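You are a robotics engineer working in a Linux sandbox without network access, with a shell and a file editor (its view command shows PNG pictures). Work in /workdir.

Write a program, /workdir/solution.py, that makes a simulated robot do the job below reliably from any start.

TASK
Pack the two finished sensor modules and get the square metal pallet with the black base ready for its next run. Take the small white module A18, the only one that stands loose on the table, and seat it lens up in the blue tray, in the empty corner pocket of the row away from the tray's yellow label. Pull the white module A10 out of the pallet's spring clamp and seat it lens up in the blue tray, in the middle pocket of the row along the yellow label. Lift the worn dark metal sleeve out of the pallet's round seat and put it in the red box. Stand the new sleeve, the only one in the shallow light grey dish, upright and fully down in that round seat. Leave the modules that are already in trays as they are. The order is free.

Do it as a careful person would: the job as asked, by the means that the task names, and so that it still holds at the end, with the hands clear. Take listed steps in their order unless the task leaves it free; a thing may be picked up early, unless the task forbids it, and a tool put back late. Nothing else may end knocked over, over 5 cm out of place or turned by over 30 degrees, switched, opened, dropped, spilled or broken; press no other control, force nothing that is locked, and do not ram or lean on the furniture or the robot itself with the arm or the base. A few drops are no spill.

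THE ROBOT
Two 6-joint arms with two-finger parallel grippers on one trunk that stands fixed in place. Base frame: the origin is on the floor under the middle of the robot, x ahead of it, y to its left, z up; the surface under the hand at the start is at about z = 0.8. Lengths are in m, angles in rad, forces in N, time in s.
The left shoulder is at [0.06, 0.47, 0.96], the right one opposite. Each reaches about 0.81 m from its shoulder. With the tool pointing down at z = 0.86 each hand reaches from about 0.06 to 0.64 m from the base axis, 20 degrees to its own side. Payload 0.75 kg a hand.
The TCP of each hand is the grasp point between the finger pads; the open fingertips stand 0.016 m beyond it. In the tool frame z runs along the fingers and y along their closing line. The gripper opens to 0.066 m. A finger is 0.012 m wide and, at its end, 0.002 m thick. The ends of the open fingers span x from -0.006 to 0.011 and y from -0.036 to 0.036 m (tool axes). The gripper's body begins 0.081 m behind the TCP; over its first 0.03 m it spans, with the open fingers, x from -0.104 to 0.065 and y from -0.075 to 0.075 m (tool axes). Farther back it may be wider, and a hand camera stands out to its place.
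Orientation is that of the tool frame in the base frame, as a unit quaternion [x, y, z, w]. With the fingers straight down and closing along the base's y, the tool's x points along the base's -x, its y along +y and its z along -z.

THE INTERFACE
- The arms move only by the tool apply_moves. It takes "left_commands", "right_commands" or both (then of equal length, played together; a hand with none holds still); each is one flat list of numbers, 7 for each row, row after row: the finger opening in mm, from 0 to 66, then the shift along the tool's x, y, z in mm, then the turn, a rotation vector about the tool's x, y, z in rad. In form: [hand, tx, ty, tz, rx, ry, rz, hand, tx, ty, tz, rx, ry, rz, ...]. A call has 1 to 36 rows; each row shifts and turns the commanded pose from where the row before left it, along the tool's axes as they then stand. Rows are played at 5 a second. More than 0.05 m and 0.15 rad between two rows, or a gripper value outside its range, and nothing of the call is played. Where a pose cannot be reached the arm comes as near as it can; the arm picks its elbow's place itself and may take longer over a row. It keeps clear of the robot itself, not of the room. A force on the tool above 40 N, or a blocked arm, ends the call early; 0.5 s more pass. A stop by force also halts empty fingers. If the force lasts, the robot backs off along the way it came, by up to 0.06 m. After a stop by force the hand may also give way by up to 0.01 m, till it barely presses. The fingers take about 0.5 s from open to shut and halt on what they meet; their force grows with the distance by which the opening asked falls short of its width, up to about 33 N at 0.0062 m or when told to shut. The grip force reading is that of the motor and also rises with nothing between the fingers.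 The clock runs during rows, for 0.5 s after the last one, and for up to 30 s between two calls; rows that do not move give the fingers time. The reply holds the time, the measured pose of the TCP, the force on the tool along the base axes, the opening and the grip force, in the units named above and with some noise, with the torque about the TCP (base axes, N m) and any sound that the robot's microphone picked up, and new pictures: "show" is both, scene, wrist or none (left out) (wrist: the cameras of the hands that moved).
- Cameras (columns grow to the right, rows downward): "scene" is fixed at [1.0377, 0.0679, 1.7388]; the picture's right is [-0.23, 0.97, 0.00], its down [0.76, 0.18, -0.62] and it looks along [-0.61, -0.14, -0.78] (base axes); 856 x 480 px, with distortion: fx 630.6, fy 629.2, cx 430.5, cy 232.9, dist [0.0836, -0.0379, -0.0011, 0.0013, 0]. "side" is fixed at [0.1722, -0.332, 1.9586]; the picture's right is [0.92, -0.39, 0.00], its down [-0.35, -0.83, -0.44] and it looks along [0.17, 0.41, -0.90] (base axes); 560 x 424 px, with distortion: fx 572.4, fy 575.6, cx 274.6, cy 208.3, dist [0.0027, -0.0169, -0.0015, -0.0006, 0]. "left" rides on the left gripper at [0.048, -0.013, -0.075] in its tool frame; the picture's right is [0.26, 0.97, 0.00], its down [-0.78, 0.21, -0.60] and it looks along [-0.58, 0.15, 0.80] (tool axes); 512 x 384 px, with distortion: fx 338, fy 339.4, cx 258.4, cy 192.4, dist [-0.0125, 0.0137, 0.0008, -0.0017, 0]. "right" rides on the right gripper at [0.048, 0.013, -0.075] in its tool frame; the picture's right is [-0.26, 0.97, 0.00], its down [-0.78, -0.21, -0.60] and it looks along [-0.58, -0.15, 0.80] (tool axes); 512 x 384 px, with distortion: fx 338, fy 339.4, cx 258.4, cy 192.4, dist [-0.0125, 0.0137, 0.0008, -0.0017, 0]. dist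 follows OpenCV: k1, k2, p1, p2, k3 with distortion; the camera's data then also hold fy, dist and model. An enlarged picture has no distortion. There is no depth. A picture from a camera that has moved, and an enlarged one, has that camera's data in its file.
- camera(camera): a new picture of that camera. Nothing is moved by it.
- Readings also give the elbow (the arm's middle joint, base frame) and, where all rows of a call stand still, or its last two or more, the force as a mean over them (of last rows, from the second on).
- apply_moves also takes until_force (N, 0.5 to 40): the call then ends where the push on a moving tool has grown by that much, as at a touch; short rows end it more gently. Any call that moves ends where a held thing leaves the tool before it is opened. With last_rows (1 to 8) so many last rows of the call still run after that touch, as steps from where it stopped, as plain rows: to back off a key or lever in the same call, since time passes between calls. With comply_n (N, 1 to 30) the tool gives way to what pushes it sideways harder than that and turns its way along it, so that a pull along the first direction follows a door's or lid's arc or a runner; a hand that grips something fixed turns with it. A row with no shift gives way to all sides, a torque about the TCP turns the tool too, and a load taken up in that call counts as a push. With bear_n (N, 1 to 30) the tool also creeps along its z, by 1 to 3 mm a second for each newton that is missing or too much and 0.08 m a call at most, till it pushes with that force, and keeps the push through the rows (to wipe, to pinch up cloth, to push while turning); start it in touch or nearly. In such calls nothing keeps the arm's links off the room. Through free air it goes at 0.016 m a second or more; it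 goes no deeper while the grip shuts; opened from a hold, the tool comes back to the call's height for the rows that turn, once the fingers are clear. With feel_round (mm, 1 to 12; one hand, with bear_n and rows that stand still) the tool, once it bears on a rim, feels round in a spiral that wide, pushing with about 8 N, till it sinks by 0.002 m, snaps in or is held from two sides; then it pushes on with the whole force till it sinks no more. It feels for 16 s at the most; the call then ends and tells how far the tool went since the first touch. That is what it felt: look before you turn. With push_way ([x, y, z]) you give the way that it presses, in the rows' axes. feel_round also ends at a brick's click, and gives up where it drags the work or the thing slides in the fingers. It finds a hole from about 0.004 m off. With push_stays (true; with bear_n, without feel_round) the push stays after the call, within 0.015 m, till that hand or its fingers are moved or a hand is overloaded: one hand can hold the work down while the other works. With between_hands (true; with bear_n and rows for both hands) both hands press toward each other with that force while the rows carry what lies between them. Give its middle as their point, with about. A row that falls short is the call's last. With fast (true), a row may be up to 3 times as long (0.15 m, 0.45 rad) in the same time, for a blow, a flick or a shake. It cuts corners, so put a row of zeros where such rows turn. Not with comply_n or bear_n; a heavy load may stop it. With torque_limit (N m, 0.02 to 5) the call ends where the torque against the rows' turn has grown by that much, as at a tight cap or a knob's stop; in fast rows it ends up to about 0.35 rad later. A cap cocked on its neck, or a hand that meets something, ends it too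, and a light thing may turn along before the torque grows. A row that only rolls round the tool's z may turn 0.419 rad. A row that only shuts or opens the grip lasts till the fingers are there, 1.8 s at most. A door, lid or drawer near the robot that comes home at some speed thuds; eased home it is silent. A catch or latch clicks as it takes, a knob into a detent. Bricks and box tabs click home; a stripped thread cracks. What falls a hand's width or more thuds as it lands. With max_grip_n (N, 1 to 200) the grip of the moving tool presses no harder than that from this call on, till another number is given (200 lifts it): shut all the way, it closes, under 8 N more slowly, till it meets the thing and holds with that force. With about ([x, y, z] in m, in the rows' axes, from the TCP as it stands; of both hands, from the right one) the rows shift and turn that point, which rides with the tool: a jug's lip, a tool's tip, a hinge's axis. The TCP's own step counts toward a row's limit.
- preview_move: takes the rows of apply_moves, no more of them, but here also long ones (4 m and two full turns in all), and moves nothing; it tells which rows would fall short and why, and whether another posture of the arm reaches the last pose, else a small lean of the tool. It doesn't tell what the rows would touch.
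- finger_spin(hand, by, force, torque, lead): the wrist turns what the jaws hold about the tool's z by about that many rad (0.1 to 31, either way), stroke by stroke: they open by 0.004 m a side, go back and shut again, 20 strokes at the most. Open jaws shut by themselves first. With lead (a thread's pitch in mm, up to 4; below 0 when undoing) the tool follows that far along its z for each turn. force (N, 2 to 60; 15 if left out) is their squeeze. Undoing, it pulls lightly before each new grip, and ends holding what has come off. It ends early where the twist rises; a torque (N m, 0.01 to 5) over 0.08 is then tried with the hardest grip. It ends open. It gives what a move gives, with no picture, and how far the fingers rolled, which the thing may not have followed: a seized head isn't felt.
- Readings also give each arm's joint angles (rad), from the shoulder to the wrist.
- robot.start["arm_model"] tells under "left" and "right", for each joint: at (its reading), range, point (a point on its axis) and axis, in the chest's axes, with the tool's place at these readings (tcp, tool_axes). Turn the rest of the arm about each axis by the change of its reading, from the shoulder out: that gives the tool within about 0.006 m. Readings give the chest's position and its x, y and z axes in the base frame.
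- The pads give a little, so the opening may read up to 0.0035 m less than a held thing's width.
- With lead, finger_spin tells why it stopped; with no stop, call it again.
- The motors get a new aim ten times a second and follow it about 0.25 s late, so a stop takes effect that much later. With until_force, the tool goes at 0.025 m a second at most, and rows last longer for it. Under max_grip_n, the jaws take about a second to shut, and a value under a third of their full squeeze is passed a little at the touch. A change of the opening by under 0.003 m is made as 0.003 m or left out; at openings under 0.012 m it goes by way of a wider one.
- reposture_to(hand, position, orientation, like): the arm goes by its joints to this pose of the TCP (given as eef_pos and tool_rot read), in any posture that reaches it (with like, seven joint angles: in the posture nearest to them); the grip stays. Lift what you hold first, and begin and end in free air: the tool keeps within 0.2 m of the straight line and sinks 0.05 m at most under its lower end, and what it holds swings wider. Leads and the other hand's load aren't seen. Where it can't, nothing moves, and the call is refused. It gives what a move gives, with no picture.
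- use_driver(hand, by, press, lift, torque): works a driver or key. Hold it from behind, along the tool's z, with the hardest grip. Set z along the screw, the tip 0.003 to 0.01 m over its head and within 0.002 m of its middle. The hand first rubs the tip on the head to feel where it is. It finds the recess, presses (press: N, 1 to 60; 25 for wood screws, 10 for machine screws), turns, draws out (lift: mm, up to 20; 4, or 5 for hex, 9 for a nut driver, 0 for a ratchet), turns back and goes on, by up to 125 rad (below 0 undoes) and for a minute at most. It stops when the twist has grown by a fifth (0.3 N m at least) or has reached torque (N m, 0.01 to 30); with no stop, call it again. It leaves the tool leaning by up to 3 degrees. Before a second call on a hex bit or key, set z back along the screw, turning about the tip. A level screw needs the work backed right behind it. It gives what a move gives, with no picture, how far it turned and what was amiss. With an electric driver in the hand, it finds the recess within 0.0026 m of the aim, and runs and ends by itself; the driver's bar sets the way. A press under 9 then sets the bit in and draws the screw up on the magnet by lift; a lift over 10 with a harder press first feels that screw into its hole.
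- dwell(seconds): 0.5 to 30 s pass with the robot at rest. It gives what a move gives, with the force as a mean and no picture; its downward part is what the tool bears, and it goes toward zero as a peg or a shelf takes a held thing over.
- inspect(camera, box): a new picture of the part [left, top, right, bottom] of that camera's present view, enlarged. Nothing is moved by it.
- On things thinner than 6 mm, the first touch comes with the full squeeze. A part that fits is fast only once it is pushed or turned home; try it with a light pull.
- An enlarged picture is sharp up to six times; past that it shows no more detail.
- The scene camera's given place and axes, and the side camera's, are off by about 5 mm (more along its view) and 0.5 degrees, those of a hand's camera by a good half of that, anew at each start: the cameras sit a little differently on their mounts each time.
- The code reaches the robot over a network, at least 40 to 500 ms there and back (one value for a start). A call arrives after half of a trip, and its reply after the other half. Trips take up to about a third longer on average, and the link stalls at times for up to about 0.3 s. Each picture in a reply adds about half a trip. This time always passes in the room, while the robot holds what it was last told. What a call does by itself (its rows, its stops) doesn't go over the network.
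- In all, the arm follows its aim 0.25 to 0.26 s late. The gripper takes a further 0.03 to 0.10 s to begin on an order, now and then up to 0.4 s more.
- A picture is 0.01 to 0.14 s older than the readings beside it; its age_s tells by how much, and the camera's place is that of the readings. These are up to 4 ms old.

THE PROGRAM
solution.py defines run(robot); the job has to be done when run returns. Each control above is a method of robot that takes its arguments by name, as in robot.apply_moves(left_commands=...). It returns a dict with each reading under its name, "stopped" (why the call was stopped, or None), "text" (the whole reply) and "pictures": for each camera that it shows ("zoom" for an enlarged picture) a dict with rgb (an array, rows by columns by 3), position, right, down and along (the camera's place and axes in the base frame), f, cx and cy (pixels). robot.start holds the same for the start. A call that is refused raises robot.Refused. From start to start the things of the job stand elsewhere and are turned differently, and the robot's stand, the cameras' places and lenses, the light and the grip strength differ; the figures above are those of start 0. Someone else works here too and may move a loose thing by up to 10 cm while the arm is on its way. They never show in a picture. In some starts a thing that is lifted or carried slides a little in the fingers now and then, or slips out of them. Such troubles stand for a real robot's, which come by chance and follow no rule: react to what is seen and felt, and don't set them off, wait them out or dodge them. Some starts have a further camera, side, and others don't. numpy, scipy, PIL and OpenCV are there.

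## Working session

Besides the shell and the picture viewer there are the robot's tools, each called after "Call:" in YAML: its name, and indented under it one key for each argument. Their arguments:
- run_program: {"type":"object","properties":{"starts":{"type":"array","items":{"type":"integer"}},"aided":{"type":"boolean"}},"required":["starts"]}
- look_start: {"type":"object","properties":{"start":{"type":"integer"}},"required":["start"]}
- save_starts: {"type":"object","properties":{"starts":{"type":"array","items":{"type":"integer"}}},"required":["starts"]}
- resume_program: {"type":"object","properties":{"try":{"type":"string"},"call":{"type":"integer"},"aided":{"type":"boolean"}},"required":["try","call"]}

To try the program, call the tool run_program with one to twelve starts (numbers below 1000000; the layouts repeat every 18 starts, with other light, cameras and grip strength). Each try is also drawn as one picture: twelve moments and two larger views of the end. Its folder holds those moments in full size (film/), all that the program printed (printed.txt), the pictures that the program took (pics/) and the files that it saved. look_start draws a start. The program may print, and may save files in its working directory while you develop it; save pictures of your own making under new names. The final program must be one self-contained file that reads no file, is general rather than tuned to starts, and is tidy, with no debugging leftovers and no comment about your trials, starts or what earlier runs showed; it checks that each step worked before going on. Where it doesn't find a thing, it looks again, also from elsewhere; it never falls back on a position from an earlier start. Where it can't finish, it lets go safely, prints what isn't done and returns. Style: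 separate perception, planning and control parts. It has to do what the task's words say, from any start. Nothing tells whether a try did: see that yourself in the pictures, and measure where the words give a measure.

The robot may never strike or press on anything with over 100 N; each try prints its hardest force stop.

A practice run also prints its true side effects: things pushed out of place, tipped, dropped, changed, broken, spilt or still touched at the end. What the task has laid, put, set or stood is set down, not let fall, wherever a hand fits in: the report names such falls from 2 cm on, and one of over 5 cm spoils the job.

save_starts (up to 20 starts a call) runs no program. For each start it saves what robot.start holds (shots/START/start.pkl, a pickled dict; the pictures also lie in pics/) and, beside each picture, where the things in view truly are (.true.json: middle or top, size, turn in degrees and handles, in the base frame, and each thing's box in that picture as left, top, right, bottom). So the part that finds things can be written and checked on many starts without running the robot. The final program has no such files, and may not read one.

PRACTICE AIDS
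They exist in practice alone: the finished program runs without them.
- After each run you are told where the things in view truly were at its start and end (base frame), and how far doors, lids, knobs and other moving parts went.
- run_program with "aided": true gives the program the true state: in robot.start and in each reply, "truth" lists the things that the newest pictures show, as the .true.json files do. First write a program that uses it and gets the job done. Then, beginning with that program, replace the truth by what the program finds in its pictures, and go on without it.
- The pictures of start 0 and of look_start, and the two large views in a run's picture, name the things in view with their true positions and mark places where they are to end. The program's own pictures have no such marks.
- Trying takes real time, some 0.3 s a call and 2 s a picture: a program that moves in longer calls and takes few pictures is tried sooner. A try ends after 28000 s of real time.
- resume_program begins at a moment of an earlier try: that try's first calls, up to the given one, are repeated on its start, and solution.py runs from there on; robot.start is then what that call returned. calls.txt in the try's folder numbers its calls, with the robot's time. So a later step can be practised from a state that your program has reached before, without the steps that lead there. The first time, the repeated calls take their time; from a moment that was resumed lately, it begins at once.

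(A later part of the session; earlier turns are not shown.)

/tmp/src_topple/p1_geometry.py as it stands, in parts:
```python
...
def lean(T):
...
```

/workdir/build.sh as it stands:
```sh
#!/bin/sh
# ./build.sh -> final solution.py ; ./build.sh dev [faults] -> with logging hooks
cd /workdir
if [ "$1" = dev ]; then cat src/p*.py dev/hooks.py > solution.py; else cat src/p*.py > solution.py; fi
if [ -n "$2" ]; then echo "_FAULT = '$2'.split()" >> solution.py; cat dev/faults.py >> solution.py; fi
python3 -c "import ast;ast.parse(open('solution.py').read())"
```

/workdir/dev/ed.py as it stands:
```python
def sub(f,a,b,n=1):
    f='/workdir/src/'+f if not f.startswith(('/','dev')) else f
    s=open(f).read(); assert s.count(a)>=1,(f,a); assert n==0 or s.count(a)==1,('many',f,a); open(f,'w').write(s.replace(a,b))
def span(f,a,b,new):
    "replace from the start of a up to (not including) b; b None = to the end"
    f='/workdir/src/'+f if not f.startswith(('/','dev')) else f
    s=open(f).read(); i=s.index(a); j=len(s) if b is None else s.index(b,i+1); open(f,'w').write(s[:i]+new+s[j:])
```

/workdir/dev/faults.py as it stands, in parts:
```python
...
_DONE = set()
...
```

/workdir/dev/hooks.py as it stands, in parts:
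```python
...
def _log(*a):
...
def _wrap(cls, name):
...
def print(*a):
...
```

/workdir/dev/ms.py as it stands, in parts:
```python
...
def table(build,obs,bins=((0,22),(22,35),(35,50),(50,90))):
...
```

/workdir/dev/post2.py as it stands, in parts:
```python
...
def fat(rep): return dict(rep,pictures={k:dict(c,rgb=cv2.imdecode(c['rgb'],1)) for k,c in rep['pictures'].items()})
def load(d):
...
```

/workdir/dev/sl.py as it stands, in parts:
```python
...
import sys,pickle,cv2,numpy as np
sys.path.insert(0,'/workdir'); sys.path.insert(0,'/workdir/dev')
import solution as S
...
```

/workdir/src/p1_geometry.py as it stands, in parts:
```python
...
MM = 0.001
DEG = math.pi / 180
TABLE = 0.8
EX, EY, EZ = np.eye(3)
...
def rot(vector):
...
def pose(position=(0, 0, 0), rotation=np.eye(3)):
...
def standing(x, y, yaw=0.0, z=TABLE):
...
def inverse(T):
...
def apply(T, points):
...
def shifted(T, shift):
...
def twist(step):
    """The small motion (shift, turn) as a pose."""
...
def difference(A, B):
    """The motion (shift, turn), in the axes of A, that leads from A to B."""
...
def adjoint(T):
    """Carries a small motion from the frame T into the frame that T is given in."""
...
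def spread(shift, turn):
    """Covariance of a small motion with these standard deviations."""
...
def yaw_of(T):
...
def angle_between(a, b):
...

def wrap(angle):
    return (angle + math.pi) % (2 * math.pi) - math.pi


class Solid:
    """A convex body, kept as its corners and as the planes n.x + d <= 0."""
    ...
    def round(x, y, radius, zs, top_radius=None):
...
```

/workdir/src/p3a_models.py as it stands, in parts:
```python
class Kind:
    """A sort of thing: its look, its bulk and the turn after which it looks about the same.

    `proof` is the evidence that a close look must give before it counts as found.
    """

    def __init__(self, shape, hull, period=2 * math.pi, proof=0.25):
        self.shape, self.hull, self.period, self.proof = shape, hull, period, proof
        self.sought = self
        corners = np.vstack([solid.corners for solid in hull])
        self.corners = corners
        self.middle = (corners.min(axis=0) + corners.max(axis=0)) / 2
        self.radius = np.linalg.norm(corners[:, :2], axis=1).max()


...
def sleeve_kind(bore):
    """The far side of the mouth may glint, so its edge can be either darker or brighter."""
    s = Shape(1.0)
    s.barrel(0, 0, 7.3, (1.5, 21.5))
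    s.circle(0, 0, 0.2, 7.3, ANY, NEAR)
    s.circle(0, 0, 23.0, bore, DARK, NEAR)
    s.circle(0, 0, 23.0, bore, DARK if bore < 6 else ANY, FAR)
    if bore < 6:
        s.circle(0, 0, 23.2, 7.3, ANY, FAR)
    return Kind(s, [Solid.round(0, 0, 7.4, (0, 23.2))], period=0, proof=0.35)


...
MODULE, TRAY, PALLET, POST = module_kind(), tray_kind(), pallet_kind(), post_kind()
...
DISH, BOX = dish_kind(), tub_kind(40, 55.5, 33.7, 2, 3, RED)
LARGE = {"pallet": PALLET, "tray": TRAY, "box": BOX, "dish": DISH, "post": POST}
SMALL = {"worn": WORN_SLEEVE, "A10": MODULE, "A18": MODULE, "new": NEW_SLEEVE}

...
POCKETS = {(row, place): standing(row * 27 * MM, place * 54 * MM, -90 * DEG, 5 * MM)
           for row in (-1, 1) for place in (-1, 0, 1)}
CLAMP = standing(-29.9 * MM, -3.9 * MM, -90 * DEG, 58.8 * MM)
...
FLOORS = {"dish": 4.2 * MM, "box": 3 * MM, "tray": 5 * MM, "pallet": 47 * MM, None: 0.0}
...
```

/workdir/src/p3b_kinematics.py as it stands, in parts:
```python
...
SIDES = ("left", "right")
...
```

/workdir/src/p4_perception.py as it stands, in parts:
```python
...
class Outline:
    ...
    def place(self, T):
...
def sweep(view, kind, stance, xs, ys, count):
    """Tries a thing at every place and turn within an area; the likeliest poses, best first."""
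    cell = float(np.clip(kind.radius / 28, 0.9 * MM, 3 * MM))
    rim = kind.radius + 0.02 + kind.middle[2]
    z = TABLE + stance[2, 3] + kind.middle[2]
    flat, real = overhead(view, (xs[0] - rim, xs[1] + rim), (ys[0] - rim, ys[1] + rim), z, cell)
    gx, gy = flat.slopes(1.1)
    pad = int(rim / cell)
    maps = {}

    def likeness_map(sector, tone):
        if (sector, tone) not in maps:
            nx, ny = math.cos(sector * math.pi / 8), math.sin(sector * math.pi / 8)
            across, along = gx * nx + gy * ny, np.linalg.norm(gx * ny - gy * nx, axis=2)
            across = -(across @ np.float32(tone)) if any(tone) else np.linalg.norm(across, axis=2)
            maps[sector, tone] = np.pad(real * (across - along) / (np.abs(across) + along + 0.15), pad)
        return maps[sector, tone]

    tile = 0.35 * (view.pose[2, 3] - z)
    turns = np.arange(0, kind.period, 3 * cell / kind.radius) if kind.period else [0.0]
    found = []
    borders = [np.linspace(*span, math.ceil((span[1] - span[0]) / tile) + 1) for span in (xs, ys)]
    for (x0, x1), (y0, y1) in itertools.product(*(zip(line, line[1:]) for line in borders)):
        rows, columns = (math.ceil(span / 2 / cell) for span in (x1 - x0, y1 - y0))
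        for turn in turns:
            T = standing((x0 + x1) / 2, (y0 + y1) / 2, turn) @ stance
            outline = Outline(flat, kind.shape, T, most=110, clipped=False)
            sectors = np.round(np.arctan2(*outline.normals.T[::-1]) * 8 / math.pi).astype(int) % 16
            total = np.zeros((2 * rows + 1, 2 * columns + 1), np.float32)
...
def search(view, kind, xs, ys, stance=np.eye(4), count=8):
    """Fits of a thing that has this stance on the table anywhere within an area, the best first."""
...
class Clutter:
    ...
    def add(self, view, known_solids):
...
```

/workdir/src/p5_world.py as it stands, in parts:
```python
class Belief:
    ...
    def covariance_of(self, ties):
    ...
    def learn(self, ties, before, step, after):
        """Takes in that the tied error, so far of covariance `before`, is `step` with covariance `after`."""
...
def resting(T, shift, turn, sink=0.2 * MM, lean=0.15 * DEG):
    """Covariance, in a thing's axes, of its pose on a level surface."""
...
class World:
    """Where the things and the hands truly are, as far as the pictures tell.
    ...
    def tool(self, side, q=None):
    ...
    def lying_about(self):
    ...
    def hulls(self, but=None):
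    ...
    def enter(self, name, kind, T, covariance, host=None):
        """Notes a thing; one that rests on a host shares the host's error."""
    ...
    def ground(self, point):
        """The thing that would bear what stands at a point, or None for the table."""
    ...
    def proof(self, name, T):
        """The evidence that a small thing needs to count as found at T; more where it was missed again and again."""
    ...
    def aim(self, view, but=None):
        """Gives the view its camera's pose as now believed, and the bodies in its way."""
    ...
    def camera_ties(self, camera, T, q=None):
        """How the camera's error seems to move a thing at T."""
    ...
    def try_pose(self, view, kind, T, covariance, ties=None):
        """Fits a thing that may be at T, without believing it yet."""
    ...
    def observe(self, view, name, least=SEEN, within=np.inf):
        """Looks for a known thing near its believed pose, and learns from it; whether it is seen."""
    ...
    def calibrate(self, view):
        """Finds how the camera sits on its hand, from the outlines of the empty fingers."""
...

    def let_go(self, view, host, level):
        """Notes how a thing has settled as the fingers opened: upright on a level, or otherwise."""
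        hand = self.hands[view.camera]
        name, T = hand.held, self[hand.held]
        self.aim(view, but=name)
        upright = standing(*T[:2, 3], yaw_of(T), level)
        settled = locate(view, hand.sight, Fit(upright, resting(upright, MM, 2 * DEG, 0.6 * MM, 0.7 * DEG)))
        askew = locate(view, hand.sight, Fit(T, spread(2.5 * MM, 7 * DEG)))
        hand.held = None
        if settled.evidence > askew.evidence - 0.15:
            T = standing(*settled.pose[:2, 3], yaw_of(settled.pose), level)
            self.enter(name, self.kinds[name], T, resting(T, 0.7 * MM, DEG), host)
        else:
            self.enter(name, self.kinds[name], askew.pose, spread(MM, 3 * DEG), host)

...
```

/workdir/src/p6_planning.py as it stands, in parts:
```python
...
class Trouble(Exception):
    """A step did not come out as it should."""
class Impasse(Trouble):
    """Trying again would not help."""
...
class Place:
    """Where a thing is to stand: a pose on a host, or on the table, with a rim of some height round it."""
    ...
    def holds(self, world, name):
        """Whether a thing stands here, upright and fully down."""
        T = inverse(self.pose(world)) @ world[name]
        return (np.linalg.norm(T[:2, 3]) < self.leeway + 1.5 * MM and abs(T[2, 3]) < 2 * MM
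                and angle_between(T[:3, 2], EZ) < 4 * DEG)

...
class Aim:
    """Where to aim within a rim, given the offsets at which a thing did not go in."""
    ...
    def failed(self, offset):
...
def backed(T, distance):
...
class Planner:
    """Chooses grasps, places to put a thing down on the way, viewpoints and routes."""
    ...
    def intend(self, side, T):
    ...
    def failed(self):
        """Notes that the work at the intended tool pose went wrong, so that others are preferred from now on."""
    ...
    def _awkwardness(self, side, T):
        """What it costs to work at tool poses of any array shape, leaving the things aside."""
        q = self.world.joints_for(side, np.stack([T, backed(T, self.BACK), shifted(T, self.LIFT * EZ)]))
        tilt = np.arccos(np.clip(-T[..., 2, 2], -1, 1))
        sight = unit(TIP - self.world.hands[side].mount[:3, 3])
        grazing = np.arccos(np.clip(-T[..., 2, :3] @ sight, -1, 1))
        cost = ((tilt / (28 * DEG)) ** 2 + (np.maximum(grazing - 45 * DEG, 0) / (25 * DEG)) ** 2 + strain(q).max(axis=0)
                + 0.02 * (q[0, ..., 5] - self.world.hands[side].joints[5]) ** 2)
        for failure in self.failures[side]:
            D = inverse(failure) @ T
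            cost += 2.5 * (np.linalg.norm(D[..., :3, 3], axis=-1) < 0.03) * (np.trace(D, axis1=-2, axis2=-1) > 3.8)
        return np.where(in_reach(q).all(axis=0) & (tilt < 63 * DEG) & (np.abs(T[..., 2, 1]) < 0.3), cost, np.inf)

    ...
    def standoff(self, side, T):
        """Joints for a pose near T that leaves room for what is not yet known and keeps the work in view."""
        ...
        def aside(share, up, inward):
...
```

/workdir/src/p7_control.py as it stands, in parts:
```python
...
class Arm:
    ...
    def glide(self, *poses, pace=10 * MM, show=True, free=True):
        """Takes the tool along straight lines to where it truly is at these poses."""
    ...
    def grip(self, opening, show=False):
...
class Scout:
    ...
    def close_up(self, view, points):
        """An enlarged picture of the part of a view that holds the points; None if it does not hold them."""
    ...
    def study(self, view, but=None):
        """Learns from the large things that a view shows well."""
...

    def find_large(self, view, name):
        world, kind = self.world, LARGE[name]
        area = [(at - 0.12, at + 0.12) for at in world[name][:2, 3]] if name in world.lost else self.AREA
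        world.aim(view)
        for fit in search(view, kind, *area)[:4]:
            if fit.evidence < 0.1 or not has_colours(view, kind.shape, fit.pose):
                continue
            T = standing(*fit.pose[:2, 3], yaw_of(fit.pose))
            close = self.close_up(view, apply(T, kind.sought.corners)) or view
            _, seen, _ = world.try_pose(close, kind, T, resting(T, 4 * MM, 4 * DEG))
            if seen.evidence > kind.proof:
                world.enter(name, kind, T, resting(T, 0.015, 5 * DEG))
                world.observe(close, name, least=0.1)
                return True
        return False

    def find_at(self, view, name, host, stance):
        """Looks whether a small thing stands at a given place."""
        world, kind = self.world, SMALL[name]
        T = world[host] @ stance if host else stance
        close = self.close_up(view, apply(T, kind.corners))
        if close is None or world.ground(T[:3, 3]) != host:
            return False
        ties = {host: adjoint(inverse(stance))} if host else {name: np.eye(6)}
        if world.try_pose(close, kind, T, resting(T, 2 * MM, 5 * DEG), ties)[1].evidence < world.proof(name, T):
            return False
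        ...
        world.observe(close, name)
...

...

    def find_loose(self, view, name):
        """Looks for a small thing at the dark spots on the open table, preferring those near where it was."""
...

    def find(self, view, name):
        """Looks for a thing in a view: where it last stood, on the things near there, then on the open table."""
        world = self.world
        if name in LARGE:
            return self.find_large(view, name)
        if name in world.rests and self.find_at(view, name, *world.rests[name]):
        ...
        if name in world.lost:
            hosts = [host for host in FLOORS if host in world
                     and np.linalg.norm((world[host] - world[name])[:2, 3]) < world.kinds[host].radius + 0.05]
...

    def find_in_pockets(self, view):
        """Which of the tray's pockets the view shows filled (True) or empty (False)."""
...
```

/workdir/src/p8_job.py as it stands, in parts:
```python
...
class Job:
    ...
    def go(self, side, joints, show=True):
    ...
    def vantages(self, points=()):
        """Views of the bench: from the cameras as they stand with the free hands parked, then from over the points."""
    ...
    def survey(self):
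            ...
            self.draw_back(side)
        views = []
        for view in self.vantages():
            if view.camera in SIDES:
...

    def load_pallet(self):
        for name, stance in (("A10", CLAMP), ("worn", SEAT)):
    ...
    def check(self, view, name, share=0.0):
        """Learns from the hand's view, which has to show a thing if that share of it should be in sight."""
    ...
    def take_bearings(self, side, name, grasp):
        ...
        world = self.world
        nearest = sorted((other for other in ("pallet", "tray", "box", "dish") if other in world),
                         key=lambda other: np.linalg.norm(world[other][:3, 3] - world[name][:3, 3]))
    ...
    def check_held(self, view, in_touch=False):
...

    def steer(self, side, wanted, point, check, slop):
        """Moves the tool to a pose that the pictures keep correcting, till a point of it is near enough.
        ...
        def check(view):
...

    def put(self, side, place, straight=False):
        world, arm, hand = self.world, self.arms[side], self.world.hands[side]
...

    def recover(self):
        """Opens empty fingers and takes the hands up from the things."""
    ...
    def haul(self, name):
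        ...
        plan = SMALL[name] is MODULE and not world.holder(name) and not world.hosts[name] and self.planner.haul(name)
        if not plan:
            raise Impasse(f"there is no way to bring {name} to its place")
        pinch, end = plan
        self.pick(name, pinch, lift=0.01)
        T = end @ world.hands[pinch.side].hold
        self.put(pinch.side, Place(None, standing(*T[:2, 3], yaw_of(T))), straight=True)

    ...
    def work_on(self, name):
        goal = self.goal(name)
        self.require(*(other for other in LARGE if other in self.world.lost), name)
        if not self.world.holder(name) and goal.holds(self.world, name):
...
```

```bash
cd /workdir && cp -r src /tmp/src_021 && python3 - <<'E'
import sys; sys.path.insert(0,'/workdir/dev')
from ed import *
# ---- geometry / models
sub('p1_geometry.py','''def wrap(angle):
    return (angle + math.pi) % (2 * math.pi) - math.pi
''','''def lean(T):
    return angle_between(T[:3, 2], EZ)


def levelled(T, z=TABLE):
    return standing(*T[:2, 3], yaw_of(T), z)
''')
sub('p3a_models.py','''    `proof` is the evidence that a close look must give before it counts as found.
''','''    `proof` is the evidence that a close look must give before it counts as found.
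    `stances` are its poses on level ground: upright first, then as it may lie after a fall.
''')
sub('p3a_models.py','''        self.sought = self
        corners = np.vstack([solid.corners for solid in hull])
        self.corners = corners
        self.middle = (corners.min(axis=0) + corners.max(axis=0)) / 2
        self.radius = np.linalg.norm(corners[:, :2], axis=1).max()
''','''        self.sought, self.stances = self, [np.eye(4)]
        self.corners = np.vstack([solid.corners for solid in hull])
        self.middle = (self.corners.min(axis=0) + self.corners.max(axis=0)) / 2
        self.radius = np.linalg.norm(self.corners[:, :2], axis=1).max()
''')
sub('p3a_models.py','''    return Kind(s, [Solid.round(0, 0, 7.4, (0, 23.2))], period=0, proof=0.35)
''','''    kind = Kind(s, [Solid.round(0, 0, 7.4, (0, 23.2))], period=0, proof=0.35)
    kind.stances.append(pose(np.array([-11.6, 0, 7.3]) * MM, rot(90 * DEG * EY)))
    return kind
''')
sub('p3a_models.py','''LARGE = {"pallet": PALLET, "tray": TRAY, "box": BOX, "dish": DISH, "post": POST}
''','''HOSTS = {"pallet": PALLET, "tray": TRAY, "box": BOX, "dish": DISH}
LARGE = {**HOSTS, "post": POST}
''')
# ---- perception
sub('p4_perception.py','z = TABLE + stance[2, 3] + kind.middle[2]','z = TABLE + apply(stance, kind.middle)[2]')
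sub('p4_perception.py','''    turns = np.arange(0, kind.period, 3 * cell / kind.radius) if kind.period else [0.0]
''','''    period = 2 * math.pi if lean(stance) > DEG else kind.period
    turns = np.arange(0, period, 3 * cell / max(kind.radius, 0.012)) if period else [0.0]
''')
# ---- world
sub('p5_world.py','''        upright = standing(*T[:2, 3], yaw_of(T), level)
''','''        upright = levelled(T, level)
''')
sub('p5_world.py','T = standing(*settled.pose[:2, 3], yaw_of(settled.pose), level)','T = levelled(settled.pose, level)')
sub('p5_world.py','''    def let_go(self, view, host, level):''','''    def touch(self, side, level):
        """Learns the arm's error in height from what it holds having met the ground at this level."""
        T = pose(self[self.hands[side].held][:3, 3])
        ties = self.camera_ties(side, T)
        before = self.belief.covariance_of(ties) + spread(0.5 * MM, 0.1 * DEG)
        gain = before[2] / (before[2, 2] + (0.3 * MM) ** 2)
        self.belief.learn(ties, before, gain * (T[2, 3] - level), before - np.outer(gain, before[2]))

    def let_go(self, view, host, level):''')
# ---- planning
sub('p6_planning.py','''        return (np.linalg.norm(T[:2, 3]) < self.leeway + 1.5 * MM and abs(T[2, 3]) < 2 * MM
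                and angle_between(T[:3, 2], EZ) < 4 * DEG)''','''        return np.linalg.norm(T[:2, 3]) < self.leeway + 1.5 * MM and abs(T[2, 3]) < 2 * MM and lean(T) < 4 * DEG''')
sub('p6_planning.py','(np.abs(T[..., 2, 1]) < 0.3)','(np.abs(T[..., 2, 1]) < 0.48)')
# ---- scout
sub('p7_control.py','''            T = standing(*fit.pose[:2, 3], yaw_of(fit.pose))
            close = self.close_up(view, apply(T, kind.sought.corners)) or view''','''            T = levelled(fit.pose)
            close = self.close_up(view, apply(T, kind.corners)) or view''')
span('p7_control.py','    def find_at(','    def find_loose(','''    def find_post(self, views):
        """Much else has long plain edges too, so every view has a say on each guess at the post."""
        world, best = self.world, (0.2, None)
        for view in views:
            for guess in search(view, POST, *self.AREA)[:3]:
                for flip in (0, math.pi):
                    T = levelled(guess.pose) @ standing(0, 0, flip, 0)
                    fits = [world.try_pose(other, POST, T, resting(T, 4 * MM, 2 * DEG))[1] for other in views]
                    support = np.mean([fit.evidence for fit in fits])
                    if support > best[0]:
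                        best = support, levelled(max(fits, key=lambda fit: fit.evidence).pose)
            if best[0] > 0.48:
                break
        if best[1] is not None:
            world.enter("post", POST, best[1], resting(best[1], 5 * MM, 2 * DEG))
            for view in views:
                world.observe(view, "post", least=World.CLEAR)

    def find_at(self, view, name, host, stance):
        """Looks whether a small thing stands at a given place, or lies askew there."""
        world, kind = self.world, SMALL[name]
        T = world[host] @ stance if host else stance
        close = self.close_up(view, apply(T, 1.3 * kind.corners))
        if close is None or world.ground(T[:3, 3]) != host:
            return False
        ties = {host: adjoint(inverse(stance))} if host else {name: np.eye(6)}
        leeways = resting(T, 2 * MM, 5 * DEG), spread(3 * MM, 10 * DEG)
        standing_fit, askew = (world.try_pose(close, kind, T, leeway, ties)[1] for leeway in leeways)
        is_askew = askew.evidence - 0.12 > standing_fit.evidence
        if max(standing_fit.evidence, askew.evidence - 0.12) < world.proof(name, T):
            return False
        world.enter(name, kind, askew.pose if is_askew else T, leeways[is_askew], host)
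        world.observe(close, name)
        return True

    def find_around(self, view, name, around, reach, host=None):
        """Looks closely for a small thing within reach of a point, on a host or on the table."""
        world, kind, level = self.world, SMALL[name], TABLE + FLOORS[host]
        spans = np.add.outer(around[:2], (-reach, reach))
        close = self.close_up(view, np.array(list(itertools.product(*(spans + (-0.02, 0.02)), (level, level + 0.03)))))
        if close is None:
            return False
        others = [world[other][:2, 3] for other in world.lying_about() if other not in LARGE]
        found = [(fit, levelled(fit.pose @ inverse(stance), level) @ stance)
                 for stance in (kind.stances if name in world.lost else kind.stances[:1])
                 for fit in search(close, kind, *spans, stance=shifted(stance, FLOORS[host] * EZ), count=6)]
        for fit, T in sorted(found, key=lambda pair: -pair[0].evidence):
            if (fit.evidence > world.proof(name, T) and fit.share > 0.45 and world.ground(T[:3, 3]) == host
                    and all(np.linalg.norm(T[:2, 3] - other) > 0.012 for other in others)):
                world.enter(name, kind, T, resting(T, 0.01, 5 * DEG), host)
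                world.observe(close, name)
                return True
        return False

''')
sub('p7_control.py','''        if name in LARGE:
            return self.find_large(view, name)''','''        if name in HOSTS:
            return self.find_host(view, name)''')
sub('p7_control.py','''    def find_large(self, view, name):
        world, kind = self.world, LARGE[name]''','''    def find_host(self, view, name):
        world, kind = self.world, HOSTS[name]''')
sub('p7_control.py','hosts = [host for host in FLOORS if host in world','hosts = [host for host in HOSTS if host in world')
# ---- job
span('p8_job.py','        views = []\n        for view in self.vantages():','    def load_pallet','''        views = list(self.vantages())
        for view in views:
            if view.camera in SIDES:
                world.calibrate(view)
            scout.study(view)
            for name in HOSTS:
                if name not in world:
                    scout.find(view, name)
        scout.find_post(views)
        if "pallet" in world:
            self.load_pallet()
        for view in views:
            for name in ("new", "A18"):
                if name not in world:
                    scout.find(view, name)
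            if "tray" in world and len(self.filled) < len(POCKETS):
                self.filled = {**scout.find_in_pockets(view), **self.filled}
        for view in views:
            world.aim(view)
            world.clutter.add(view, world.hulls())

''')
sub('p8_job.py','''sorted((other for other in ("pallet", "tray", "box", "dish") if other in world),''','''sorted((other for other in HOSTS if other in world),''')
sub('p8_job.py','other for other in LARGE if other in self.world.lost','other for other in HOSTS if other in self.world.lost')
sub('p8_job.py','Place(None, standing(*T[:2, 3], yaw_of(T)))','Place(None, levelled(T))')
E
grep -n "wrap(" src/p*.py; grep -n "wrap(" dev/faults.py | head -3; cat dev/faults.py | head -60
```

```text
15:@_wrap(Planner, "carriage")
27:@_wrap(Arm, "travel")


# ---------------------------------------------------------------- fault injection (dev only)
_DONE = set()


def _shove(w, host, dx, dy, dyaw):
    c = w[host][:3, 3]
    M = pose(c + (dx, dy, 0), rot(dyaw * DEG * EZ)) @ pose(-c)
    for n in [host] + w.guests(host):
        w.belief.values[n] = M @ w.belief.values[n]
    _log("FAULT shove", host)


@_wrap(Planner, "carriage")
def _(old, p, name, goal):
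    w = p.world
    if "shove" in _FAULT:
        host = goal.host if w.holder(name) else w.hosts[name]
        if host in ("tray", "box", "dish") and host not in _DONE:
            _DONE.add(host)
            a = np.random.default_rng(int(w.hands["left"].joints[0] * 1e6) % 1000).uniform(-1, 1)
            _shove(w, host, *{"tray": (0.06 * a, -0.05, 14 * a), "box": (-0.06 * a, 0.06, 25 * a), "dish": (-0.01, 0.07, 15 * a)}[host])
    return old(p, name, goal)


@_wrap(Arm, "travel")
def _(old, a, corners, show=True):
    name = a.hand.held
    if name and name in _FAULT and name not in _DONE:
        _DONE.add(name)
        share = np.random.default_rng(int(abs(a.hand.joints[0]) * 1e6) % 1000).uniform(0.05, 1)
        path = between(corners, 0.03)
        k = max(1, int(share * (len(path) - 1)))
        a.follow(list(path[1:k + 1]), show=False)
        _log("FAULT drop", name, "from", a.world[name][:3, 3] * 1000)
        a.grip(a.hand.opening + 0.01)
        a.grip(0, show=True)
        raise Trouble("the held thing left the tool")
    return old(a, corners, show)
```

```bash
cd /workdir && python3 - <<'E'
import sys; sys.path.insert(0,'/workdir/dev')
from ed import *
span('p8_job.py','    def put(self','    def recover(','''    def over(self, side, place, shift):
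        """The tool's pose at which what it holds is off its place by this shift."""
        return shifted(place.pose(self.world), shift) @ inverse(self.world.hands[side].hold)

    def hover(self, side, place, shift, slop, in_touch=False):
        self.steer(side, lambda: self.over(side, place, shift), self.world.hands[side].hold[:3, 3],
                   lambda view: self.check_carried(view, place, in_touch), slop)

    def lower_into(self, side, place):
        """Lowers the held thing into its place; where it meets the rim instead, aims a little aside."""
        world, arm, hand = self.world, self.arms[side], self.world.hands[side]

        def offset():
            return world[hand.held][:3, 3] - place.pose(world)[:3, 3]

        aim = Aim(place.leeway, place.pose(world)[:3, 3] - apply(self.over(side, place, 0 * EZ), hand.mount[:3, 3]))
        for _ in range(4):
            lateral = aim.best()
            self.hover(side, place, (place.rim + 0.012) * EZ, 2.5 * MM)
            self.hover(side, place, lateral + (place.rim + 0.0025) * EZ, (0.45 * place.leeway,) * 2 + (2 * MM,), True)
            for depth in (0.5 * MM, 2.5 * MM):
                if offset()[2] > MM:
                    view = arm.glide(self.over(side, place, lateral - depth * EZ), pace=3 * MM, free=False)
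                    self.check_carried(view, place, in_touch=True)
            if offset()[2] < 2.2 * MM:
                return
            aim.failed(offset())
        raise Trouble(f"{hand.held} does not go down into its place")

    def lower_onto_table(self, side, place):
        """The bare table gives the hand no sight of its height, so the thing is lowered till it holds the hand back."""
        world, arm = self.world, self.arms[side]
        self.hover(side, place, 0.015 * EZ, 3 * MM)
        for height in np.arange(7, -22, -4) * MM:
            before, wanted = world.tool(side)[2, 3], self.over(side, place, height * EZ)
            arm.glide(wanted, pace=3 * MM, show=False, free=False)
            if world.tool(side)[2, 3] > max(wanted[2, 3] + 3.5 * MM, before - 1.5 * MM):
                self.check_held(arm.glide(world.tool(side), free=False), in_touch=True)
                world.touch(side, TABLE)
                return
        raise Trouble("the table cannot be felt")

    def put(self, side, place, straight=False):
        world, arm, hand = self.world, self.arms[side], self.world.hands[side]
        name = hand.held
        self.planner.intend(side, self.over(side, place, 0 * EZ))
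        if not straight:
            view = self.go(side, self.planner.standoff(side, self.over(side, place, (Planner.LIFT + 0.005) * EZ)))
            if place.host:
                self.scout.study(view, but=place.host)
            self.check_carried(view, place)
        if place.host:
            self.lower_into(side, place)
        else:
            self.lower_onto_table(side, place)
        world.let_go(arm.grip(hand.opening + 9 * MM, show=True), place.host, place.pose(world)[2, 3])
        self.check(arm.glide(backed(world.tool(side), Planner.BACK)), name)

''')
sub('p8_job.py','''    def steer(self, side''','''    def check_carried(self, view, place, in_touch=False):
        self.check_held(view, in_touch)
        if place.host:
            self.check(view, place.host, share=0.3)
        else:
            self.scout.study(view)

    def steer(self, side''')
sub('p8_job.py','''        if not plan:
            raise Impasse(f"there is no way to bring {name} to its place")
''','''        if not plan:
            raise Impasse(f"there is no way to bring {name} to its place", doubted=name)
''') if 0 else None
E
cat > dev/ask1.py <<'E'
# askew fit on the recorded pictures of start 79
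from post2 import *
d='/workdir/runs/021_start79'; w,sc,views,S=load(d); R=pickle.load(open(d+'/rec.pkl','rb'))
t0=time.time(); sc.find_post(views); print(w['post'][:3,3],time.time()-t0)
np.set_printoptions(precision=1,suppress=True)
for n,c in ((42,'scene'),(43,'scene'),(52,'side'),(53,'side')):
    v=w.view(c,fat(R[n][2])['pictures']['zoom']); T=w['pallet']@CLAMP; ties={'pallet':adjoint(inverse(CLAMP))}
    for L in (resting(T,2*MM,5*DEG),spread(3*MM,10*DEG)):
        t0=time.time(); f=w.try_pose(v,MODULE,T,L,ties)[1]; e=difference(T,f.pose)
        print(n,c,'%.2f'%f.evidence,f.count,e[:3]/MM,e[3:]/DEG,'%.1fs'%(time.time()-t0))
E
cd dev && python3 ask1.py
```

```text
[ 0.59348464 -0.14964635  0.8002736 ] 6.558297157287598
42 scene 0.16 272 [-3.5 -0.6 -0.1] [ 0.1 -0.1 -3.4] 0.3s
42 scene 0.42 228 [ 1.9 -0.5  0.4] [  1.1 -16.3   0.2] 0.6s
43 scene 0.13 269 [-3.1 -0.5 -0.1] [ 0.  -0.3 -2.2] 0.3s
43 scene 0.35 172 [-1.3 -1.6  1.2] [-4.4 -8.5 -2.9] 0.3s
52 side 0.23 199 [-4.1 -0.7  0.1] [ 0.1 -0.2 -3.8] 0.3s
52 side 0.51 260 [-1.4  0.   2.9] [  0.9 -15.7  -0. ] 0.4s
53 side 0.14 200 [-4.1 -0.7  0.3] [ 0.  -0.1 -3.4] 0.2s
53 side 0.31 219 [-1.9 -0.3  2.4] [  0.2 -14.7  -0.2] 0.3s
```

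```bash
cd /workdir && cat >> dev/faults.py <<'E'


@_wrap(Arm, "glide")
def _(old, a, *poses, **k):
    name = a.hand.held
    if name and "L" + name in _FAULT and "L" + name not in _DONE and k.get("pace") == 6 * MM:
        _DONE.add("L" + name)
        share = np.random.default_rng(int(abs(a.hand.joints[0]) * 1e6) % 1000).uniform(0.3, 0.9)
        T = a.world.tool(a.side)
        old(a, T @ twist(share * difference(T, poses[0])), show=False, free=False)
        _log("FAULT drop", name, "from", a.world[name][:3, 3] * 1000)
        a.grip(a.hand.opening + 0.01)
        old(a, shifted(T, 0.06 * EZ), show=False, free=False)
        a.grip(0, show=True)
        raise Trouble("the held thing left the tool")
    return old(a, *poses, **k)
E
cat > dev/res.py <<'E'
# python3 dev/res.py RUN : outcome of each start from the last truth in rec.pkl (aided runs)
import sys,glob,pickle,numpy as np
for d in sorted(glob.glob(f'/workdir/runs/{sys.argv[1]}_start*')):
    print(d.split('/')[-1], open(d+'/printed.txt').read().strip().replace('\n',' / ')[:300])
E
./build.sh dev
```

```text
(no output)
```

Call:
run_program:
  starts: [79,80,81,44]
  aided: true

```text
start 79: the program ran to its end; ended at 434 s after 136 calls; force stops 0; side effects: none; picture: runs/022_start79/film.png
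truly, at the start (base frame, m): sensor module middle [0.602, 0.033, 0.814], turned -109.0 degrees; blue module tray back right pocket top [0.522, -0.124, 0.805], turned -90.0 degrees; sensor module middle [0.455, 0.126, 0.872], turned -90.0 degrees; blue module tray front middle pocket top [0.468, -0.07, 0.805], turned -90.0 degrees; worn lens sleeve middle [0.506, 0.142, 0.858], turned -90.0 degrees; red reject box middle [0.379, 0.405, 0.817], turned 142.0 degrees; lens sleeve middle [0.68, 0.185, 0.815], turned -90.0 degrees; round pallet seat top [0.506, 0.142, 0.847], turned -90.0 degrees; nest jaw middle [0.465, 0.095, 0.852], slid to 0.0004 (shut 0.0, open 0.006); blue module tray middle [0.495, -0.07, 0.807], turned -90.0 degrees; sensor module middle [0.522, -0.016, 0.819], turned -90.0 degrees; workpiece pallet middle [0.485, 0.13, 0.835], turned -90.0 degrees
truly, at the end (base frame, m): sensor module middle [0.523, -0.123, 0.819], turned 90.0 degrees; blue module tray back right pocket top [0.522, -0.124, 0.805], turned -90.0 degrees; sensor module middle [0.468, -0.07, 0.819], turned -90.0 degrees; blue module tray front middle pocket top [0.468, -0.07, 0.805], turned -90.0 degrees; worn lens sleeve middle [0.375, 0.405, 0.815], turned -88.0 degrees; red reject box middle [0.379, 0.405, 0.817], turned 142.0 degrees; lens sleeve middle [0.506, 0.142, 0.858], turned -64.0 degrees; round pallet seat top [0.506, 0.142, 0.847], turned -90.0 degrees; nest jaw middle [0.465, 0.095, 0.852], slid to -0.0 (shut 0.0, open 0.006); workpiece pallet middle [0.485, 0.13, 0.835], turned -90.0 degrees; trim dial middle [0.6, -0.468, 0.849], turned to 0.0 degrees (shut -90.0, open 90.0); pressure knob middle [0.635, 0.37, 0.866], turned to 0.0 degrees (shut -90.0,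 open 45.0)
truly, parts that move: nest jaw slides from 0 (shut) to 6 (open) mm: 0.4 at the start, -0 to 0.6 on the way, -0 at the end; pressure knob turns from -90 (shut) to 45 (open) degrees: 0 at the start, 0 to 0 on the way, 0 at the end; trim dial turns from -90 (shut) to 90 (open) degrees: 0 at the start, 0 to 0 on the way, 0 at the end; air valve lever turns from 0 (shut) to 90 (open) degrees: 0 at the start, 0 to 0 on the way, 0 at the end; alcohol dispenser dish slides from 0 (shut) to 5 (open) mm: -0 at the start, -0 to -0 on the way, -0 at the end; right spares door turns from 0 (shut) to 110 (open) degrees: 0 at the start, 0 to 0 on the way, 0 at the end
A10 is not where it was

start 80: the program ran to its end; ended at 302 s after 98 calls; force stops 0; side effects: none; picture: runs/022_start80/film.png
truly, at the start (base frame, m): sensor module middle [0.576, -0.017, 0.814], turned -140.0 degrees; blue module tray back right pocket top [0.347, -0.124, 0.805], turned -90.0 degrees; sensor module middle [0.28, 0.126, 0.872], turned -90.0 degrees; blue module tray front middle pocket top [0.293, -0.07, 0.805], turned -90.0 degrees; worn lens sleeve middle [0.331, 0.142, 0.858], turned -90.0 degrees; red reject box middle [0.414, 0.36, 0.817], turned 171.0 degrees; lens sleeve middle [0.505, 0.185, 0.815], turned -90.0 degrees; round pallet seat top [0.331, 0.142, 0.847], turned -90.0 degrees; return button middle [0.544, -0.652, 0.855], slid to -0.0 (shut 0.0, open 0.003); feed button middle [0.544, -0.705, 0.855], slid to -0.0 (shut 0.0, open 0.003); test button middle [0.542, -0.555, 0.843], slid to -0.0 (shut 0.0, open 0.003); emergency stop button middle [0.56, -0.772, 0.881], slid to 0.0 (shut 0.0, open 0.007); nest switch middle [0.595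, -0.65, 0.861], turned to 0.0 degrees (shut 0.0, open 90.0); store button middle [0.542, -0.522, 0.843], slid to -0.0 (shut 0.0, open 0.003); nest jaw middle [0.29, 0.095, 0.852], slid to 0.0004 (shut 0.0, open 0.006); workpiece pallet middle [0.31, 0.13, 0.835], turned -90.0 degrees
truly, at the end (base frame, m): sensor module middle [0.346, -0.122, 0.819], turned -90.0 degrees; blue module tray back right pocket top [0.347, -0.122, 0.805], turned -90.0 degrees; sensor module middle [0.294, -0.068, 0.819], turned 90.0 degrees; blue module tray front middle pocket top [0.293, -0.068, 0.805], turned -90.0 degrees; worn lens sleeve middle [0.411, 0.359, 0.815], turned -55.0 degrees; red reject box middle [0.414, 0.36, 0.817], turned 171.0 degrees; lens sleeve middle [0.331, 0.142, 0.858], turned -90.0 degrees; round pallet seat top [0.331, 0.142, 0.847], turned -90.0 degrees; workpiece pallet middle [0.31, 0.13, 0.835], turned -90.0 degrees; nest jaw middle [0.29, 0.095, 0.852], slid to -0.0 (shut 0.0, open 0.006); sensor module middle [0.509, -0.377, 0.819], turned -89.0 degrees; sensor module middle [0.508, -0.323, 0.819], turned -89.0 degrees; trim dial middle [0.55, -0.468, 0.849], turned to 0.0 degrees (shut -90.0, open 90.0); sensor module middle [0.507, -0.269, 0.819], turned -89.0 degrees; pressure knob middle [0.585, 0.37, 0.866], turned to 0.0 degrees (shut -90.0, open 45.0); store button middle [0.542, -0.522, 0.843], slid to -0.0 (shut 0.0, open 0.003)
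truly, parts that move: return button slides from 0 (shut) to 3 (open) mm: -0 at the start, -0 to -0 on the way, -0 at the end; feed button slides from 0 (shut) to 3 (open) mm: -0 at the start, -0 to -0 on the way, -0 at the end; test button slides from 0 (shut) to 3 (open) mm: -0 at the start, -0 to -0 on the way, -0 at the end; emergency stop button slides from 0 (shut) to 7 (open) mm: 0 at the start, 0 to 0 on the way, 0 at the end; nest switch turns from 0 (shut) to 90 (open) degrees: 0 at the start, 0 to 0 on the way, 0 at the end; store button slides from 0 (shut) to 3 (open) mm: -0 at the start, -0 to -0 on the way, -0 at the end; nest jaw slides from 0 (shut) to 6 (open) mm: 0.4 at the start, -0 to 0.6 on the way, -0 at the end; trim dial turns from -90 (shut) to 90 (open) degrees: 0 at the start, 0 to 0 on the way, 0 at the end

start 81: the program ran to its end; ended at 417 s after 117 calls; force stops 0; side effects: none; picture: runs/022_start81/film.png
truly, at the start (base frame, m): sensor module middle [0.491, 0.049, 0.814], turned -72.0 degrees; blue module tray back right pocket top [0.391, -0.124, 0.805], turned -90.0 degrees; sensor module middle [0.324, 0.126, 0.872], turned -90.0 degrees; blue module tray front middle pocket top [0.337, -0.07, 0.805], turned -90.0 degrees; worn lens sleeve middle [0.375, 0.142, 0.858], turned -90.0 degrees; red reject box middle [0.408, 0.352, 0.817], turned -95.0 degrees; lens sleeve middle [0.549, 0.185, 0.815], turned -90.0 degrees; round pallet seat top [0.375, 0.142, 0.847], turned -90.0 degrees; sensor module middle [0.391, -0.016, 0.819], turned -90.0 degrees; nest jaw middle [0.334, 0.095, 0.852], slid to 0.0004 (shut 0.0, open 0.006); blue module tray middle [0.364, -0.07, 0.807], turned -90.0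 degrees; workpiece pallet middle [0.354, 0.13, 0.835], turned -90.0 degrees; pressure knob middle [0.535, 0.37, 0.866], turned to 0.0 degrees (shut -90.0, open 45.0); sleeve dish middle [0.549, 0.185, 0.808], turned -86.0 degrees; air valve lever middle [0.535, 0.471, 0.865], turned to 0.0 degrees (shut 0.0, open 90.0); sensor module middle [0.605, -0.267, 0.819], turned -89.0 degrees
truly, at the end (base frame, m): sensor module middle [0.394, -0.12, 0.819], turned -90.0 degrees; blue module tray back right pocket top [0.394, -0.121, 0.805], turned -90.0 degrees; sensor module middle [0.339, -0.068, 0.819], turned 91.0 degrees; blue module tray front middle pocket top [0.339, -0.068, 0.805], turned -90.0 degrees; worn lens sleeve middle [0.404, 0.352, 0.815], turned -124.0 degrees; red reject box middle [0.408, 0.352, 0.817], turned -95.0 degrees; lens sleeve middle [0.375, 0.141, 0.858], turned -92.0 degrees; round pallet seat top [0.375, 0.142, 0.847], turned -90.0 degrees; pressure knob middle [0.535, 0.37, 0.866], turned to 0.0 degrees (shut -90.0, open 45.0); trim dial middle [0.5, -0.468, 0.849], turned to 0.0 degrees (shut -90.0, open 90.0); air valve lever middle [0.535, 0.471, 0.865], turned to 0.0 degrees (shut 0.0, open 90.0); workpiece pallet middle [0.354, 0.13, 0.835], turned -90.0 degrees; store button middle [0.492, -0.522, 0.843], slid to -0.0 (shut 0.0, open 0.003); nest jaw middle [0.334, 0.095, 0.852], slid to -0.0 (shut 0.0, open 0.006); test button middle [0.492, -0.555, 0.843], slid to -0.0 (shut 0.0, open 0.003); alcohol dispenser dish middle [0.515, 0.6, 0.863], slid to -0.0 (shut 0.0, open 0.005)
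truly, parts that move: nest jaw slides from 0 (shut) to 6 (open) mm: 0.4 at the start, -0 to 0.6 on the way, -0 at the end; pressure knob turns from -90 (shut) to 45 (open) degrees: 0 at the start, 0 to 0 on the way, 0 at the end; air valve lever turns from 0 (shut) to 90 (open) degrees: 0 at the start, 0 to 0 on the way, 0 at the end; trim dial turns from -90 (shut) to 90 (open) degrees: 0 at the start, 0 to 0 on the way, 0 at the end; store button slides from 0 (shut) to 3 (open) mm: -0 at the start, -0 to -0 on the way, -0 at the end; test button slides from 0 (shut) to 3 (open) mm: -0 at the start, -0 to -0 on the way, -0 at the end; alcohol dispenser dish slides from 0 (shut) to 5 (open) mm: -0 at the start, -0 to -0 on the way, -0 at the end

start 44: the program ran to its end; ended at 369 s after 117 calls; force stops 0; side effects: none; picture: runs/022_start44/film.png
truly, at the start (base frame, m): sensor module middle [0.576, -0.017, 0.814], turned -140.0 degrees; blue module tray back right pocket top [0.347, -0.124, 0.805], turned -90.0 degrees; sensor module middle [0.28, 0.126, 0.872], turned -90.0 degrees; blue module tray front middle pocket top [0.293, -0.07, 0.805], turned -90.0 degrees; worn lens sleeve middle [0.331, 0.142, 0.858], turned -90.0 degrees; red reject box middle [0.414, 0.36, 0.817], turned 171.0 degrees; lens sleeve middle [0.505, 0.185, 0.815], turned -90.0 degrees; round pallet seat top [0.331, 0.142, 0.847], turned -90.0 degrees; return button middle [0.544, -0.652, 0.855], slid to -0.0 (shut 0.0, open 0.003); feed button middle [0.544, -0.705, 0.855], slid to -0.0 (shut 0.0, open 0.003); emergency stop button middle [0.56, -0.772, 0.881], slid to 0.0 (shut 0.0, open 0.007); test button middle [0.542, -0.555, 0.843], slid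 to -0.0 (shut 0.0, open 0.003); nest switch middle [0.595, -0.65, 0.861], turned to 0.0 degrees (shut 0.0, open 90.0); store button middle [0.542, -0.522, 0.843], slid to -0.0 (shut 0.0, open 0.003); nest jaw middle [0.29, 0.095, 0.852], slid to 0.0004 (shut 0.0, open 0.006); trim dial middle [0.55, -0.468, 0.849], turned to 0.0 degrees (shut -90.0, open 90.0)
truly, at the end (base frame, m): sensor module middle [0.347, -0.123, 0.819], turned -89.0 degrees; blue module tray back right pocket top [0.347, -0.123, 0.805], turned -90.0 degrees; sensor module middle [0.293, -0.068, 0.819], turned 90.0 degrees; blue module tray front middle pocket top [0.293, -0.069, 0.805], turned -90.0 degrees; worn lens sleeve middle [0.411, 0.358, 0.815], turned -55.0 degrees; red reject box middle [0.414, 0.36, 0.817], turned 171.0 degrees; lens sleeve middle [0.33, 0.142, 0.858], turned -105.0 degrees; round pallet seat top [0.331, 0.142, 0.847], turned -90.0 degrees; workpiece pallet middle [0.31, 0.13, 0.835], turned -90.0 degrees; nest jaw middle [0.29, 0.095, 0.852], slid to -0.0 (shut 0.0, open 0.006); sensor module middle [0.509, -0.377, 0.819], turned -88.0 degrees; sensor module middle [0.508, -0.323, 0.819], turned -88.0 degrees; trim dial middle [0.55, -0.468, 0.849], turned to 0.0 degrees (shut -90.0, open 90.0); sensor module middle [0.507, -0.269, 0.819], turned -88.0 degrees; pressure knob middle [0.585, 0.37, 0.866], turned to 0.0 degrees (shut -90.0, open 45.0); store button middle [0.542, -0.522, 0.843], slid to -0.0 (shut 0.0, open 0.003)
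truly, parts that move: return button slides from 0 (shut) to 3 (open) mm: -0 at the start, -0 to -0 on the way, -0 at the end; feed button slides from 0 (shut) to 3 (open) mm: -0 at the start, -0 to -0 on the way, -0 at the end; emergency stop button slides from 0 (shut) to 7 (open) mm: 0 at the start, 0 to 0 on the way, 0 at the end; test button slides from 0 (shut) to 3 (open) mm: -0 at the start, -0 to -0 on the way, -0 at the end; nest switch turns from 0 (shut) to 90 (open) degrees: 0 at the start, 0 to 0 on the way, 0 at the end; store button slides from 0 (shut) to 3 (open) mm: -0 at the start, -0 to -0 on the way, -0 at the end; nest jaw slides from 0 (shut) to 6 (open) mm: 0.4 at the start, -0 to 0.6 on the way, -0 at the end; trim dial turns from -90 (shut) to 90 (open) degrees: 0 at the start, 0 to 0 on the way, 0 at the end
```

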